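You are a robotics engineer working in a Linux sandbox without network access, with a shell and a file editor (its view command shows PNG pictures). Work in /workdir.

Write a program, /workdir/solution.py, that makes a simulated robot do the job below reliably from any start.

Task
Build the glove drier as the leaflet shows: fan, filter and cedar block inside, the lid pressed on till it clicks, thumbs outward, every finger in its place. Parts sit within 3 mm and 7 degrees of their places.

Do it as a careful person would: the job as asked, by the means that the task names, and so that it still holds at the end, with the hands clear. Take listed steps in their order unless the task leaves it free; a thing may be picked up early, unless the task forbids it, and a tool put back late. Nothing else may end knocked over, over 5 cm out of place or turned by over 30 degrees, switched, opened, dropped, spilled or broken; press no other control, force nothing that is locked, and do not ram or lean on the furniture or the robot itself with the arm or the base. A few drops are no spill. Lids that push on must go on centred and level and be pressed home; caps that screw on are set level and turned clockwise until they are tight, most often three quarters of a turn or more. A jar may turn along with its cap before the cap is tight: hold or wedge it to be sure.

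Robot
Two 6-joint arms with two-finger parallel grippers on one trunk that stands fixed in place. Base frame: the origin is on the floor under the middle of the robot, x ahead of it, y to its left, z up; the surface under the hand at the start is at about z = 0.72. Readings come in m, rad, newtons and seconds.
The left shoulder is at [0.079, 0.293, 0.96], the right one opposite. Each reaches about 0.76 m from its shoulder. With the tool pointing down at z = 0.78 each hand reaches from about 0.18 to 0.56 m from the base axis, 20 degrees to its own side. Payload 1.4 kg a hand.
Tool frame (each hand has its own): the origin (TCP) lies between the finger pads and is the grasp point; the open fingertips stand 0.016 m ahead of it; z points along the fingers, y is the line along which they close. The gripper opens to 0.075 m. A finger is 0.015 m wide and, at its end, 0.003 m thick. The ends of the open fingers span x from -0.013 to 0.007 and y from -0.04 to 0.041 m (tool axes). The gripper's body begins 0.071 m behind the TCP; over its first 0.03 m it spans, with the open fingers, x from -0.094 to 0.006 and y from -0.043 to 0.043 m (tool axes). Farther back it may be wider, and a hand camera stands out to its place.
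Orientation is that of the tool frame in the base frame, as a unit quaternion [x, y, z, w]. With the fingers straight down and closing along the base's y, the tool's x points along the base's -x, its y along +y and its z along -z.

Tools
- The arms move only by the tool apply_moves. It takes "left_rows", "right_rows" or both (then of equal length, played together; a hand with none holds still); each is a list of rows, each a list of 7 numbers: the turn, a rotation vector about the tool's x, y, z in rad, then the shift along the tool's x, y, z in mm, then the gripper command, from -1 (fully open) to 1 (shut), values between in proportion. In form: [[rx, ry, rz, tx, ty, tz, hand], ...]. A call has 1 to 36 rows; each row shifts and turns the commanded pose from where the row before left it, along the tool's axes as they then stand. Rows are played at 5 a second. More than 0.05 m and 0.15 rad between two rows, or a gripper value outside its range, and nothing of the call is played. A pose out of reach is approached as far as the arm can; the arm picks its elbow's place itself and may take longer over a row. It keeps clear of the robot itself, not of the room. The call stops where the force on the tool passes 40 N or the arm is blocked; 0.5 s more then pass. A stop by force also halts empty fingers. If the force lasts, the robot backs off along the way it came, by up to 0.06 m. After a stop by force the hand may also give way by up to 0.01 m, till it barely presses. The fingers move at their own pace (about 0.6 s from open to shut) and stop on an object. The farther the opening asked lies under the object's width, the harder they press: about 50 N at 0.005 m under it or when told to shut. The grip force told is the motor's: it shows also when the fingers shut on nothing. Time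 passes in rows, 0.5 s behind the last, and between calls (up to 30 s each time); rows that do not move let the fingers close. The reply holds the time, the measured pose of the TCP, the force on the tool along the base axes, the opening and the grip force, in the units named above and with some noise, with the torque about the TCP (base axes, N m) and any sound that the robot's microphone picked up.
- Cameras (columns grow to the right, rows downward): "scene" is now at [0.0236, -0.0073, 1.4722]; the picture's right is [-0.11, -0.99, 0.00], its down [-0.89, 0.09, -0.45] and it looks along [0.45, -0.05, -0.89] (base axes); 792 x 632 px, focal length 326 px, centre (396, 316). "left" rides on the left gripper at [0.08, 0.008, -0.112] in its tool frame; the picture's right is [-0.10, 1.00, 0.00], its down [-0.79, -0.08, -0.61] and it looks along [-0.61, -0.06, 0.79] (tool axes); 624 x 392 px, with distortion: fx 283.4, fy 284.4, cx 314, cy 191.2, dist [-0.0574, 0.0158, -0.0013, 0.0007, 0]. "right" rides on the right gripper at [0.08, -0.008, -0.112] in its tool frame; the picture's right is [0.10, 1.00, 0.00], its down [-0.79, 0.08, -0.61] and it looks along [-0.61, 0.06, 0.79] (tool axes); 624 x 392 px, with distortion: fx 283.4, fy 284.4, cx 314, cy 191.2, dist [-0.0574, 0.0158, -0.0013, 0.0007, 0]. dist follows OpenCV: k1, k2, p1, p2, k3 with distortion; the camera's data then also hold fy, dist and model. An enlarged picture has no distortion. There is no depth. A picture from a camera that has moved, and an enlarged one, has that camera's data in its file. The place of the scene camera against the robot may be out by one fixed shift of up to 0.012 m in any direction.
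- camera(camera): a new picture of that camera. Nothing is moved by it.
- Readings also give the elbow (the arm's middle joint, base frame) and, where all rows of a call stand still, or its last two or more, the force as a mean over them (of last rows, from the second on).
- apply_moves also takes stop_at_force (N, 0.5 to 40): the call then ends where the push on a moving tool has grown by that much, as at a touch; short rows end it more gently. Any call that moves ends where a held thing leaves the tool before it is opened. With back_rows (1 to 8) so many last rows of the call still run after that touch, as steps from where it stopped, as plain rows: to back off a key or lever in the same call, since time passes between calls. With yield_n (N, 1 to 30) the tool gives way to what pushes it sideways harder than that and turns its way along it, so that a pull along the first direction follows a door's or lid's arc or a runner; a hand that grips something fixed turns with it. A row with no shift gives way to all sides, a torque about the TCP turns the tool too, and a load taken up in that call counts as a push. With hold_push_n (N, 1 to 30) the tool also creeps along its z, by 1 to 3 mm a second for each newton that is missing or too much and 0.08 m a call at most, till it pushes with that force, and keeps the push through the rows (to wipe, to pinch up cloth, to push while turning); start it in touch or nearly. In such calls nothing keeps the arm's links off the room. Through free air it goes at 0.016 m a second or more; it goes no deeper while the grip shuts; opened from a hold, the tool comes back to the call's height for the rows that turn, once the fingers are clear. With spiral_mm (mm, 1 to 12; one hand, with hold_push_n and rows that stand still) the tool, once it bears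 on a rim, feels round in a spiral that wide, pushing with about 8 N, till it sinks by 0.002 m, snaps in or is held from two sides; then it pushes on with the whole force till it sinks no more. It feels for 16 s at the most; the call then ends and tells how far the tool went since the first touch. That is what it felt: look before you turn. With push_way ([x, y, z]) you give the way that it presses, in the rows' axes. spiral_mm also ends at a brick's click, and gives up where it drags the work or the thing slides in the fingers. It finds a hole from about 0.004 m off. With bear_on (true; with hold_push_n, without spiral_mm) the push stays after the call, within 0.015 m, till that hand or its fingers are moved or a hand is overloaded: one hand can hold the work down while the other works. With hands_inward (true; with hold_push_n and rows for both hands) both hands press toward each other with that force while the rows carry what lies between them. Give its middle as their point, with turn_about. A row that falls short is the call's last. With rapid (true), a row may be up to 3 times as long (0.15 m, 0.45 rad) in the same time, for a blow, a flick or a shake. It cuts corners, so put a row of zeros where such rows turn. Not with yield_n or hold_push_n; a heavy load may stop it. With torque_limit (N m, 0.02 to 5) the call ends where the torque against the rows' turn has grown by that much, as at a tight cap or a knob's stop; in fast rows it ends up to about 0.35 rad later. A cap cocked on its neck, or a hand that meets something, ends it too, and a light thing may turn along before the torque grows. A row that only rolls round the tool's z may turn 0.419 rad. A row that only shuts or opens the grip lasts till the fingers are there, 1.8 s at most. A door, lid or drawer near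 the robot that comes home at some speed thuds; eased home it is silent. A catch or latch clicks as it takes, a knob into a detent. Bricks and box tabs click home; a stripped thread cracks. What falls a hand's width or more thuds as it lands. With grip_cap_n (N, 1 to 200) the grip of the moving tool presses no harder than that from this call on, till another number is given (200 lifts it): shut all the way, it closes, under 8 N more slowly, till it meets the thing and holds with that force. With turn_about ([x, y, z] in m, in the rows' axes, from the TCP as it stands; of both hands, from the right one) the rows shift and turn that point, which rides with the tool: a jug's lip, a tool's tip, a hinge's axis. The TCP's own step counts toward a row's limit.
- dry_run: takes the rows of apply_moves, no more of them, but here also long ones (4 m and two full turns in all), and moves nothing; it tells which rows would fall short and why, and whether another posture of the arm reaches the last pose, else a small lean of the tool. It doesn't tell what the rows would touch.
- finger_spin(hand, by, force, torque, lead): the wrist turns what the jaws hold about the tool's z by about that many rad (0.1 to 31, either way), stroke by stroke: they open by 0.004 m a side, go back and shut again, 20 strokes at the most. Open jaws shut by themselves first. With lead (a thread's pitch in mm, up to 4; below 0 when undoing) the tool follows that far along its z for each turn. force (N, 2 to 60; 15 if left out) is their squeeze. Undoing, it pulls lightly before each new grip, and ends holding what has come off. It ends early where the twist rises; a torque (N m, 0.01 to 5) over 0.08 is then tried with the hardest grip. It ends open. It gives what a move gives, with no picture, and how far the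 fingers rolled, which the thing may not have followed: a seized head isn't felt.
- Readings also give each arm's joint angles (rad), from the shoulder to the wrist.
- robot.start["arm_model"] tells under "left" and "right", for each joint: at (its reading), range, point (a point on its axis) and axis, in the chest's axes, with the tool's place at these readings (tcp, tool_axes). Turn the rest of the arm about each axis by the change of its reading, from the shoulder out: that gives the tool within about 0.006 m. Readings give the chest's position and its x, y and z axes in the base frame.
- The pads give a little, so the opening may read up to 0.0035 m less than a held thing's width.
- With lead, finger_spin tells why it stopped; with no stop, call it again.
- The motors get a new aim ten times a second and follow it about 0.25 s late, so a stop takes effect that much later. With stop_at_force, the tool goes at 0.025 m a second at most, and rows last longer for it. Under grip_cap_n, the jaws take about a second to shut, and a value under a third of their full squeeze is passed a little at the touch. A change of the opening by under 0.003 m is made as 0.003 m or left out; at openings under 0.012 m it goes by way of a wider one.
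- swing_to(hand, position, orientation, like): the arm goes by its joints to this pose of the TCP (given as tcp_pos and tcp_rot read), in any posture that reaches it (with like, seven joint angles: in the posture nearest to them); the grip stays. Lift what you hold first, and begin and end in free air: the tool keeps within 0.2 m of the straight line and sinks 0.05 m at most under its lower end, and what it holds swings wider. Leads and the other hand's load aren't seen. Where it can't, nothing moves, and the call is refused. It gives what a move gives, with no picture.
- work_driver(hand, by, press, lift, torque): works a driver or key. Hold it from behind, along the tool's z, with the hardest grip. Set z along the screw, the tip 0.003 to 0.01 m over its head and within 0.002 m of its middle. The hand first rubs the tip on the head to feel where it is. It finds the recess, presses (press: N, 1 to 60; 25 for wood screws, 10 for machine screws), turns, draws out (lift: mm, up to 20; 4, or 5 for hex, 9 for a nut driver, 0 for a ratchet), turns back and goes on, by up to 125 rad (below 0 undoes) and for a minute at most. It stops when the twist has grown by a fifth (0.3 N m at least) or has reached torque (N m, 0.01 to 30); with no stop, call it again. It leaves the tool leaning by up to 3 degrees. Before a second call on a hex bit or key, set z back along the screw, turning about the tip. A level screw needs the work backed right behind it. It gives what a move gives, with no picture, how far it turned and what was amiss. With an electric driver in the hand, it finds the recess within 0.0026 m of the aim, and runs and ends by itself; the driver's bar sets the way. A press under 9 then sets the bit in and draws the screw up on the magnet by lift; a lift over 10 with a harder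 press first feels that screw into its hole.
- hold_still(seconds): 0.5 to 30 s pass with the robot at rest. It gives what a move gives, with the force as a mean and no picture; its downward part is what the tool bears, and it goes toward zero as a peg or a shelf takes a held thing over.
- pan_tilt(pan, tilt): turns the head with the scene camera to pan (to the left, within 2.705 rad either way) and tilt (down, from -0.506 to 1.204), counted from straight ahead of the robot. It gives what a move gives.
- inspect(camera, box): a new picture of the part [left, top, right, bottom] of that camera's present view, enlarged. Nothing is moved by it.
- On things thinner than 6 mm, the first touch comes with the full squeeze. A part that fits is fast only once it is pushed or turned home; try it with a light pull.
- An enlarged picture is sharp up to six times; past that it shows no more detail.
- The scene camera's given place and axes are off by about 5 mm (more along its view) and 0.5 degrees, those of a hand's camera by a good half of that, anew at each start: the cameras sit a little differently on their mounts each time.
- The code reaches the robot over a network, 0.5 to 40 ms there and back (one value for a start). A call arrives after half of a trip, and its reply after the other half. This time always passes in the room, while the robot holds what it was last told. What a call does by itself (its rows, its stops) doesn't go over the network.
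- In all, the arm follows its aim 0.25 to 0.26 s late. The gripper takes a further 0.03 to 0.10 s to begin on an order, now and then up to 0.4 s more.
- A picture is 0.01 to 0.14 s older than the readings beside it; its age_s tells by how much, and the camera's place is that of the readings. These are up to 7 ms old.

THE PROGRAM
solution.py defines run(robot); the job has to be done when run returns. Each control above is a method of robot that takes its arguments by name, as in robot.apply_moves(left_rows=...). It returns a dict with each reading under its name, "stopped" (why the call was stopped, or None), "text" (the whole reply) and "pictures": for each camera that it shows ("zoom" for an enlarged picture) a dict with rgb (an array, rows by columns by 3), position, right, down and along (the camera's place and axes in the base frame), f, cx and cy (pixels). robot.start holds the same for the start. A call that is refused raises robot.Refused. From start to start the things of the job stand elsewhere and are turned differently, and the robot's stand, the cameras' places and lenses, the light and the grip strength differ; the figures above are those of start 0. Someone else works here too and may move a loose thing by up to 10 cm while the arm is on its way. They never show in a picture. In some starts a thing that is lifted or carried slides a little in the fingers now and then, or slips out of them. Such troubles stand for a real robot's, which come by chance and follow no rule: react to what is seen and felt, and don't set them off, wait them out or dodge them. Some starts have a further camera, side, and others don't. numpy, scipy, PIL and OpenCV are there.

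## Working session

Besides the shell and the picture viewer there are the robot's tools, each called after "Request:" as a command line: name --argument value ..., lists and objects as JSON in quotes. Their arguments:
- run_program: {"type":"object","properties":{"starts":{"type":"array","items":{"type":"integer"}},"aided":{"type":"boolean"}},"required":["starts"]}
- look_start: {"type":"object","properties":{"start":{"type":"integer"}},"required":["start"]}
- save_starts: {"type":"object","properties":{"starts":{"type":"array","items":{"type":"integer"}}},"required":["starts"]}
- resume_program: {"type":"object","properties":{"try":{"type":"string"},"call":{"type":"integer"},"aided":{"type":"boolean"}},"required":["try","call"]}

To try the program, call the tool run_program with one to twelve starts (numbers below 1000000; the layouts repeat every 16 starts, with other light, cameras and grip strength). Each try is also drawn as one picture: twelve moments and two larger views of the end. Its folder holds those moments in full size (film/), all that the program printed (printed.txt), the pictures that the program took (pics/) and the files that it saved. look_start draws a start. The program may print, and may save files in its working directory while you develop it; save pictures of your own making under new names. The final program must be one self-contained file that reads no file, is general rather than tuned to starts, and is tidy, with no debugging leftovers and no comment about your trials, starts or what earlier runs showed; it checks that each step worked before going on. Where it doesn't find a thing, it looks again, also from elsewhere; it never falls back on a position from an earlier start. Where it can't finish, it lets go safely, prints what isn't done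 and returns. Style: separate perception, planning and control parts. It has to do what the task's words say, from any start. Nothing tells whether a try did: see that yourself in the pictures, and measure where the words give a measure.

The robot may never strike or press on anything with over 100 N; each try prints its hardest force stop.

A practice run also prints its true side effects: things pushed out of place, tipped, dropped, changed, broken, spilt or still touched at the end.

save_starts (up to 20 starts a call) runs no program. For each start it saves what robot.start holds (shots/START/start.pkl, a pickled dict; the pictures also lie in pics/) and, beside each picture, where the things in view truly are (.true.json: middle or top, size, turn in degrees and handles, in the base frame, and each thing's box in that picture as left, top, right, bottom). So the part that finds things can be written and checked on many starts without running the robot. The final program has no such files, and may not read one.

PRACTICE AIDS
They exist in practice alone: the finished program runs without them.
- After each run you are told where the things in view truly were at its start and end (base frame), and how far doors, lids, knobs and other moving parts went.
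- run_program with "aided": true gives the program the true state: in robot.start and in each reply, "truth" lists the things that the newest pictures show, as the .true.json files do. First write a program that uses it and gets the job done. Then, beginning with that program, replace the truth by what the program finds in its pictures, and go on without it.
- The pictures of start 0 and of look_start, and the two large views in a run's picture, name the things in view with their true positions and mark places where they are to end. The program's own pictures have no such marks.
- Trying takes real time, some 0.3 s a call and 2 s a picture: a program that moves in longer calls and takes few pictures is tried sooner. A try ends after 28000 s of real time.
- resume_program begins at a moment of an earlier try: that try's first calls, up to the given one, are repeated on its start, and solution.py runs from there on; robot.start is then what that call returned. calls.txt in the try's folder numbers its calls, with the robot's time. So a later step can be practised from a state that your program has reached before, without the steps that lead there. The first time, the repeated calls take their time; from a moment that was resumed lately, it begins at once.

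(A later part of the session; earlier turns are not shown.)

```bash
cd /workdir; ls; ls src; wc -l src/*; df -h . | tail -1
```

```text
data
dev
pics
runs
shots
snaps
solution.py
src
start0
a_geometry.py
b_models.py
c_kinematics.py
d_fitting.py
e1_world.py
e2_survey.py
e3_looks.py
f_planning.py
g_control.py
h1_workplace.py
h2_handling.py
h3_job.py
   266 src/a_geometry.py
   306 src/b_models.py
   148 src/c_kinematics.py
   359 src/d_fitting.py
   175 src/e1_world.py
   398 src/e2_survey.py
   103 src/e3_looks.py
   443 src/f_planning.py
   257 src/g_control.py
   175 src/h1_workplace.py
   281 src/h2_handling.py
   220 src/h3_job.py
  3131 total
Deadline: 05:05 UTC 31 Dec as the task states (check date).
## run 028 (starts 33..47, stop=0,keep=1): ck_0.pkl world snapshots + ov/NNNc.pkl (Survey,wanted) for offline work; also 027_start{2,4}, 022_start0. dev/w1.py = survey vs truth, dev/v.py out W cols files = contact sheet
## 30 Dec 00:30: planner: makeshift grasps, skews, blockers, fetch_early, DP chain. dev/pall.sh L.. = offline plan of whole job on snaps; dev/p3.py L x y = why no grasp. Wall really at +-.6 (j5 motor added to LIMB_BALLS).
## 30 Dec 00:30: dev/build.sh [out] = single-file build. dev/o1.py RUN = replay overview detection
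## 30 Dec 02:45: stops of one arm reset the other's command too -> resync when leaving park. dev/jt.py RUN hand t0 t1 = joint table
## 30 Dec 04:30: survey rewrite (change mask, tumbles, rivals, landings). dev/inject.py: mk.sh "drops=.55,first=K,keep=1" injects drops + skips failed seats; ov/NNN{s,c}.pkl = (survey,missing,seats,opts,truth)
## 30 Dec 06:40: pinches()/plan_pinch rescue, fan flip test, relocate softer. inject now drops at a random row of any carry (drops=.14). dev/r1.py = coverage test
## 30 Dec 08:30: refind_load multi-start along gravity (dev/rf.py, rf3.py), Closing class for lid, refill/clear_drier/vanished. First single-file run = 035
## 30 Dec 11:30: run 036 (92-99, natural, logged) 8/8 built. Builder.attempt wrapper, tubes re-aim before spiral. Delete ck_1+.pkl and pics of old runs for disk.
/dev/vda        252G   50G   32G  62% /
```

```bash
cd /workdir; cat src/g_control.py; cat src/h1_workplace.py
```

```text
# ======================================================================================
# Control: an arm with soft joints
# ======================================================================================

class Arm:
    """One arm: its readings, its commanded posture and the frames that ride on its tool.

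    Each joint is a spring toward the commanded angle and comes to rest short of it by its friction,
    so the command is kept ahead by that much, and by what it takes to exert a wanted force.
    """

    STIFFNESS = np.array([78, 78, 82, 11, 11, 11.])
    FRICTION = np.array([6, 5, 9, 10.5, 9, 10]) * 1e-3
    FRICTION_PER_NM = np.array([0, 2.6, 1, 5, 5, 0]) * 1e-3
    SHOULDER = 1

    def __init__(self, robot, name):
        self.robot, self.name, self.side = robot, name, SIDES[name]
        self.q = self._posture(robot.start)
        self.aim, self.bias, self.roughness = self.q, np.zeros(6), np.ones(6)
        self.model = Calibration(self.side, self.q)
        self.tool = Frame()
        self.eye = Frame(inv(tool_pose(self.q, self.side)) @ View.mount(robot.start["pictures"][name]), self.tool)
        self.fingers = [Frame(None, self.tool, shape, "finger") for shape in FINGERS]
        self.body = Frame(None, self.tool, GRIPPER, "gripper")
        self.limbs = [Frame(None, None, shape) for shape in LIMBS.values()] + [Frame(None, self.eye, CAMERA)]
        self.opening, self.held, self.heard, self.failures = OPEN, None, "", []
        self._take(robot.start)

    @property
    def rest(self):
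        """A posture beside the trunk that leaves the whole table in the scene camera's view."""
        return np.array([.3 * self.side, -.1, 1.6, 1.45, np.pi / 2, .3 * self.side])

    @property
    def parked(self):
        return np.abs(self.q - self.rest).max() < .1

    def hand(self):
        return self.fingers + [self.body]

    def load(self):
        """Points over what the hand holds, in the tool's axes."""
        return self.held and carry(self.held.local, self.held.shape.skin(7 * MM))

    def grasp(self):
        """How the hand now holds its part."""
        return Grasp(inv(self.held.local), self.width + MM, 0.)

    def _as_told(self, q):
        """Joint angles in this program's sense from the robot's, or the other way round."""
        return q * [-1, 1, 1, 1, -1, -1] + [0, 0, 0, 0, np.pi, 0] if self.side > 0 else q

    def _posture(self, reply):
        """The joint angles, sharpened by the finer reading of the tool's pose."""
        q = self._as_told(np.delete(np.array(reply[self.name + "_joint angles"], float), 2))
        T, R = tool_pose(q, self.side), Rotation.from_quat(reply[self.name + "_tcp_rot"]).as_matrix()
        miss = np.r_[reply[self.name + "_tcp_pos"] - T[:3, 3], rotvec(R @ T[:3, :3].T)]
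        weight = np.r_[[6.] * 3, [.6] * 3]
        J = jacobian(q, self.side) * weight[:, None]
        return q + np.linalg.solve(J.T @ J + np.eye(6), J.T @ (miss * weight))

    def _take(self, reply):
        self.reply, self.q, self.width = reply, self._posture(reply), reply[self.name + "_width"]
        self.heard += str(reply.get("heard") or "")
        self.model.advance(self.q)
        frames = self.model.frames(self.q)
        self.tool.T = frames[-1]
        for limb, link in zip(self.limbs, LIMBS):
            limb.T = frames[link]
        for side, finger in zip((1, -1), self.fingers):
            finger.local = shift(0, side * self.width / 2, 0)

    def _row(self, step=np.zeros(6)):
        return [*map(float, step[3:]), *map(float, step[:3] / MM), float(1 - 2 * self.opening / OPEN)]

    def _move(self, rows, **options):
        try:
            self._take(self.robot.apply_moves(**{self.name + "_rows": rows}, **options))
        except self.robot.Refused as refusal:
            self.take_up_command()
            raise Trouble(f"the {self.name} arm refuses to move: {refusal}")

    def allows(self, postures):
        """Whether the robot would let the arm go through these postures without meeting its own body."""
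        poses = tool_pose(np.vstack([self.aim, postures]), self.side)
        try:
            text = self.robot.dry_run(**{self.name + "_rows": [self._row(twist(*pair)) for pair in zip(poses, poses[1:])]})["text"]
        except self.robot.Refused:
            return True
        return "would meet" not in text or (len(postures) == 1 and "another posture" in text)

    def play(self, aims, **options):
        """Command the postures, one a row."""
        rows, poses = [], tool_pose(np.vstack([self.aim, aims]), self.side)
        for A, B in zip(poses, poses[1:]):
            step = twist(A, B)
            parts = int(max(norm(step[:3]) / .048, norm(step[3:]) / .145)) + 1
            between = [blend(A, B, k / parts) for k in range(parts + 1)]
            rows += [self._row(step) for step in map(twist, between, between[1:])]
        for first in range(0, len(rows), 36):
            self._move(rows[first:first + 36], **options)
            stopped = self.reply["stopped"]
            if stopped or "out of reach" in self.reply["text"]:
                self.take_up_command()
                if stopped or norm(twist(tool_pose(self.q, self.side), poses[-1])[:3]) > 15 * MM:
                    raise Trouble(f"the {self.name} arm was stopped: {stopped or 'out of reach'}")
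                return
        self.aim = aims[-1]

    def take_up_command(self):
        """Command the present posture outright, so that the command is known again."""
        T = tool_pose(self.q, self.side)
        self.aim = self.q
        try:
            self._take(self.robot.swing_to(hand=self.name, position=T[:3, 3].tolist(),
                                           orientation=Rotation.from_matrix(T[:3, :3]).as_quat().tolist(),
                                           like=np.insert(self._as_told(self.q), 2, 0).tolist()))
        except self.robot.Refused as refusal:
            note(f"the {self.name} arm keeps its old command: {refusal}")

    def _reachable(self, aim):
        return np.clip(aim, JOINT_RANGE[:, 0] + [0, 0, .3, 0, .1, 0] + .005, JOINT_RANGE[:, 1] - .005)

    def friction(self, q, torques=0.):
        """How far each joint's command has to lead it, while it exerts these torques."""
        load = np.abs(torques - gravity_torques(q, self.side))
        return self.roughness * (self.FRICTION + self.FRICTION_PER_NM * load)

    @property
    def lead(self):
        return self.aim - self.q - self.bias

    def follow(self, path, free=True):
        """Go along postures, one a row, leading each joint by its friction in the way that it turns."""
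        steps = np.diff(np.vstack([self.q, path]), axis=0)
        lead, aims, before = self.lead, [], self.q
        for q, step, coming, friction in zip(path, steps, np.vstack([steps[1:], np.zeros(6)]), self.friction(path)):
            lead = np.clip(lead + 14 * step, -friction, friction)
            aims.append(self._reachable(q + self.bias + lead + coming * [0, 0, 0, .4, .4, .4]))
        for q in path[:-2]:
            self.model.advance(q)
        self.play(np.array(aims + aims[-1:]))
        way = np.sign(steps[-3:].sum(0))
        slid = ((self.q - before) * way > .01) & (lead * way > .95 * friction) & free
        surprise = np.where(slid, np.clip(self.lead - way * friction, -.01, .01), 0)
        self.bias = self.bias + .15 * surprise
        self.roughness = np.clip(self.roughness + .08 * surprise * way / friction, .4, 3)

    def nudge(self, step):
        """Turn joints by a little each. The others are left slack; one that is stuck is urged on harder."""
        way = np.sign(step)
        lead = np.maximum(np.abs(step) + .85 * self.friction(self.q), self.lead * way + .002)
        self.play(self._reachable(self.q + self.bias + way * lead)[None])

    def posture_for(self, tool):
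        q = self.model.readings(tool)
        if np.any(joint_room(q) < -.02):
            raise Trouble(f"the {self.name} arm can't reach")
        return q

    def travel(self, q, obstacles):
        """Go to a posture by a way that is clear. A stop of the other arm resets a parked one's command, too."""
        if self.parked:
            self.take_up_command()
        self.follow(plan_path(self, q, obstacles, max(self.opening, self.width), self.load()))

    def glide(self, tool, pace=8 * MM, free=True):
        """Move the tool in a straight line, by `pace` a row."""
        step = twist(self.tool.T, tool)
        count = int(max(norm(step[:3]), norm(step[3:]) * .15) / pace) + 2
        shares = np.sin(np.linspace(0, np.pi / 2, count + 1)[1:]) * .5 + np.linspace(0, 1, count + 1)[1:] * .5
        self.follow(self.posture_for(np.array([twisted(self.tool.T, step * share) for share in shares])), free)

    def _motions(self, point):
        """Shift of a point that rides on the tool, and the tool's turn, for each joint."""
        J = jacobian(self.q, self.side)
        J[:3] += np.cross(J[3:].T, self.tool.T[:3, :3] @ point).T
        return J

    def settle(self, tool, point, within, angle, above=0., height=1.5 * MM, tries=8):
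        """Stand so that `lower` by `above` brings a point riding on the tool to where that pose would put it.

        The wrist's joints make the finer steps, so the others are moved only where they have to be.
        """
        for attempt in range(tries + 1):
            J = self._motions(point)
            slant = J[:, self.SHOULDER] / J[2, self.SHOULDER]
            miss = np.r_[carry(tool, point) - carry(self.tool.T, point), rotvec(tool[:3, :3] @ self.tool.T[:3, :3].T)]
            weigh = np.eye(6)
            weigh[:2, 2] = -slant[:2]
            weigh /= np.r_[within, within, height, angle, angle, angle][:, None]
            miss, J = weigh @ (miss + slant * above), weigh @ J
            if max(norm(miss[:2]), *np.abs(miss[2:])) < 1 or attempt == tries:
                return attempt < tries
            stress = np.array([3, 3, 1, 1, 1, 1.])[:, None]
            for joints in ([3, 4, 5], [1, 3, 4, 5], [0, 3, 4, 5], [0, 1, 3, 4, 5], list(range(6))):
                step = np.zeros(6)
                step[joints] = np.linalg.lstsq(J[:, joints] * stress, miss * stress[:, 0], rcond=1e-3)[0]
                if np.abs(miss - J @ step).max() < .85:
                    break
            self.nudge(step * (np.abs(J * step).max(0) > .45))

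    def lower(self, by, rows=3):
        """Sink by the shoulder joint alone, so that the way is exact however unevenly the joint slides."""
        step = np.zeros(6)
        step[self.SHOULDER] = -by / jacobian(self.q, self.side)[2, self.SHOULDER]
        start = self.q + self.bias + np.sign(step) * self.friction(self.q)
        self.play(self._reachable(np.linspace(start, start + step, rows + 1)[1:]))

    def rock(self, axis, point, angle, middle):
        """Turn to and fro by an angle either side of `middle`, keeping up what the tool presses with.

        The axis is one of the room's and goes through a point riding on the tool.
        """
        step = np.linalg.solve(self._motions(point), np.r_[0, 0, 0, axis])
        swing = step * angle + np.sign(step * angle) * self.friction(self.q) * [0, 0, 0, 0, 0, 1]
        shares = np.array([.4, .7, 1, .6, .2, -.2, -.6, -1, -.6, -.2, 0, .1])
        self.play(self._reachable(self.aim + step * middle + np.outer(shares, swing)))

    def back_away(self):
        """Draw the empty hand back, unless it is parked."""
        for way in () if self.parked else (0, 1):
            tool = backed_off(self.tool.T, way, 40 * MM)
            if joint_room(self.model.readings(tool)) > 0:
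                return self.glide(tool)

    def bear(self, force, at, most=.095):
        """In contact, exert as much of a force at a point of the room as a command at most so far off can bring about."""
        torques = jacobian(self.q, self.side).T @ np.r_[force, np.cross(at - self.tool.T[:3, 3], force)]
        bend = torques / self.STIFFNESS
        bend *= min(most / norm(jacobian(self.q, self.side)[:3] @ bend), 1)
        self.play(np.linspace(self.aim, self._reachable(self.q + self.bias + bend), 6)[1:])

    def push(self, way, force, rows, **options):
        """Creep along a way of the room till the tool pushes with a force, and let off again."""
        self._move([self._row()] * rows, hold_push_n=float(force), push_way=(way @ self.tool.T[:3, :3]).tolist(), **options)
        self.take_up_command()

    def set_grip(self, opening, squeeze=200):
        """Open or shut the fingers and wait for them."""
        self.opening = opening
        self.play(np.array([self.aim] * 2), grip_cap_n=squeeze)
        for _ in range(4):
            before = self.width
            if abs(self.width - opening) < 1.5 * MM:
                break
            self.play(np.array([self.aim]))
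            if abs(self.width - before) < .3 * MM:
                break

    def picture(self, points=None):
        """The hand camera's whole view, or an enlarged part of it that holds the points."""
        whole = self.robot.start["pictures"][self.name]
        view = View.of(whole, self.eye)
        box = [0, 0, *view.size] if points is None else view.box_round(points, 14, 5)
        return View.of(self.robot.inspect(camera=self.name, box=[int(v) for v in box])["pictures"]["zoom"], self.eye)
# ======================================================================================
# The job: keeping track of things
# ======================================================================================

class Workplace:
    """The robot's arms and head with what they know of the table, where parts of the given kinds are to be found."""

    def __init__(self, robot, kinds):
        self.kinds, self.world, self.head = kinds, World(), Head(robot)
        self.arms = [Arm(robot, name) for name in SIDES]
        self.overview, self.complete, self.looks, self.spots, self.chances = None, None, [], None, None
        self.vanished = []   # parts that weren't seen where they were; till they are found, their places are kept clear of

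    def obstacles(self, arm):
        others = [body for other in self.arms if other is not arm for body in other.hand() + other.limbs]
        return Obstacles(self.world.in_the_way(but=arm.held) + others + self.vanished)

    def travel(self, arm, q):
        """Take one arm to a posture, with the other out of its way."""
        for other in self.arms:
            if other is not arm:
                self.park(other)
        arm.travel(q, self.obstacles(arm))

    def park(self, arm):
        if not arm.parked:
            arm.travel(arm.rest, self.obstacles(arm))

    def missing(self):
        kinds = list(self.kinds)
        for part in self.world.parts:
            kinds.remove(part.kind)
        return kinds

    def forget_load(self, arm):
        """Open a hand whose part has to be looked for anew."""
        self.world.parts.remove(arm.held)
        self.search_anew([arm.held])
        arm.held = None
        arm.set_grip(min(arm.width + 15 * MM, OPEN))

    def _new_overview(self, view):
        return Survey(self.world, view, [body for arm in self.arms for body in arm.hand() + arm.limbs], None, self.complete)

    def get_ready(self):
        """Clear the view, find the mat and the parts, and get to know the arms."""
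        for arm in self.arms:
            arm.follow(timed(arm, [arm.q, arm.rest]))
        self._first_overview()
        self.overview.find(self.missing())
        self.overview.outline_clutter()
        for arm in self.arms:
            self._calibrate(arm)
        self.search_anew()
        self._clear_doubts()
        self.overview.outline_clutter()

    def _first_overview(self):
        """Turn the head one way after another till it makes out the mat, the base and the lid."""
        for pan, tilt in Head.POSES:
            self.head.turn(pan, tilt)
            view, self.world.parts, self.world.clutter = self.head.mosaic(), [], []
            try:
                locate_mat(self.world, view)
            except Trouble as trouble:
                note(trouble)
                continue
            self.overview = self._new_overview(view)
            self.overview.outline_clutter()
            self.overview.find([BASE, LID])
            if len(self.world.parts) == 2:
                return
        raise Trouble("the drier's base and lid can't be found")

    def _calibrate(self, arm):
        """Learn where the camera sits on the gripper, and how the arm differs from its readings."""
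        postures = [arm.model.readings(pose(rot(-Y * lean) @ rot(Z * yaw * arm.side) @ DOWNWARD,
                                            carry(self.world.mat.T, (x, y * arm.side, z))))
                    for x, y, z, yaw, lean in [(-.1, .08, .17, -.3, .1), (-.04, .1, .19, -.5, .6),
                                               (-.09, .28, .15, 1., .1), (-.08, .2, .15, -1.3, .15)]]
        for k, q in enumerate(q for q in postures if joint_room(q) > .03):
            self.travel(arm, q)
            if k == 0:
                views = [(arm.picture(), arm.width)]
                arm.set_grip(25 * MM)
                views.append((arm.picture(carry(arm.tool.T, box(.02, .03, (-.04, .02)))), arm.width))
                locate_eye(arm, views)
                arm.set_grip(OPEN)
            look(self.world, arm)

    def survey(self, holders, open_seats):
        """Look over the table again; gives the parts that aren't where they were, which are forgotten.

        The `holders` are the filled seats whose parts carry others, the base's first.
        """
        for arm in self.arms:
            self.park(arm)
        base, earlier, self.overview = holders[0].part, self.overview, self._new_overview(self.head.mosaic())
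        if LID in self.missing():   # it may hide much of the rest
            self.find_missing(open_seats)
        self.overview.relocate(base, holders)
        gone = [part for part in self.world.parts if part is not base and not self.overview.confirms(part, earlier)]
        self.vanished = [part for part in self.world.parts if any(part.hangs_from(other) for other in gone)]
        self.world.parts = [part for part in self.world.parts if part not in self.vanished]
        if gone:
            self.search_anew(self.vanished)
        return self.vanished

    def search_anew(self, lost=()):
        """Forget where missing parts have been looked for; they are likeliest near where the `lost` ones were last."""
        self.spots = self.world.table_spots()
        self.chances = 1 + sum((5 * np.exp(-(norm((self.spots - part.middle)[:, :2]) / .11) ** 2) for part in lost),
                               np.zeros(len(self.spots)))

    def find_missing(self, open_seats):
        known = list(self.world.parts)
        self._find(self.overview, open_seats, least=.2)
        for part in self.world.parts:
            part.doubtful |= part not in known
        self._clear_doubts(open_seats)
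        self.vanished = []
        if not self.missing():
            self.complete, self.overview.stands = self.overview, [part.copy() for part in self.world.parts]

    def _find(self, survey, open_seats, **options):
        for seat in open_seats:
            if seat.kind in self.missing() and not any(norm(part.T[:3, 3] - seat.T[:3, 3]) < .015 for part in self.world.parts):
                survey.find_in(seat)
        survey.find(self.missing(), **options)

    def _look_closer(self, spot, open_seats, suspects):
        """Look for what is missing about a spot, through a hand's camera and from a new side; gives that survey.

        The `suspects` are doubtful parts there, which are forgotten unless they are found again.
        """
        earlier = [self.overview] + [survey for there, survey in self.looks if norm(there - spot) < .04]
        eyes = np.array([survey.eye for survey in earlier])
        arm, q = plan_view(self.world, self.arms, spot, eyes, self.vanished, *suspects[:1])
        self.travel(arm, q)
        look(self.world, arm)
        view = arm.picture(np.vstack([spot + box(.06, .06, .025)] + [part.middle + box(*[part.shape.reach] * 3) for part in suspects]))
        view.frame = arm.eye.copy()
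        self.world.parts = [part for part in self.world.parts if part not in suspects]
        survey = Survey(self.world, view, arm.hand(), earlier[-1])
        self.looks.append((spot, survey))
        self._find(survey, open_seats, hints=suspects)
        return survey

    def _likeliest_spot(self):
        """Where to look next for what is missing, if anywhere: the more often a spot was seen, the less it promises."""
        promise = self.overview.promise(self.spots, self.missing()) * self.chances
        nearness = np.exp(-(norm(self.spots[:, None] - self.spots) / .04) ** 2)
        return self.spots[(nearness @ promise * promise ** .5).argmax()] if promise.max() > 1.7 else None

    def _clear_doubts(self, open_seats=()):
        """Look closer at doubtful parts, and then, while any is missing, at the likeliest places first."""
        checked, self.looks = [], []
        while True:
            doubtful = [part for part in self.world.parts if part.doubtful
                        and sum(norm(part.middle - spot) < .03 for spot in checked) < 2]
            spot = doubtful[0].middle if doubtful else self._likeliest_spot() if self.missing() else None
            if spot is None:
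                return
            checked.append(spot)
            suspects = [part for part in doubtful if part.kind.hue == doubtful[0].kind.hue and norm(part.middle - spot) < .09]
            distance = norm((self.spots - spot)[:, :2])
            seen = distance < .035
            try:
                seen |= self._look_closer(spot, open_seats, suspects).sees(self.spots) & (distance < .07)
            except Trouble as trouble:
                note(f"no closer look: {trouble}")
            self.chances[seen & (not doubtful)] *= .08
            if sum(norm(spot - other) < .03 for other in checked) > 1:
                for part in set(self.world.parts) - set(suspects):
                    part.doubtful &= part.merit < .4 or part in shifted(suspects, [part])
```

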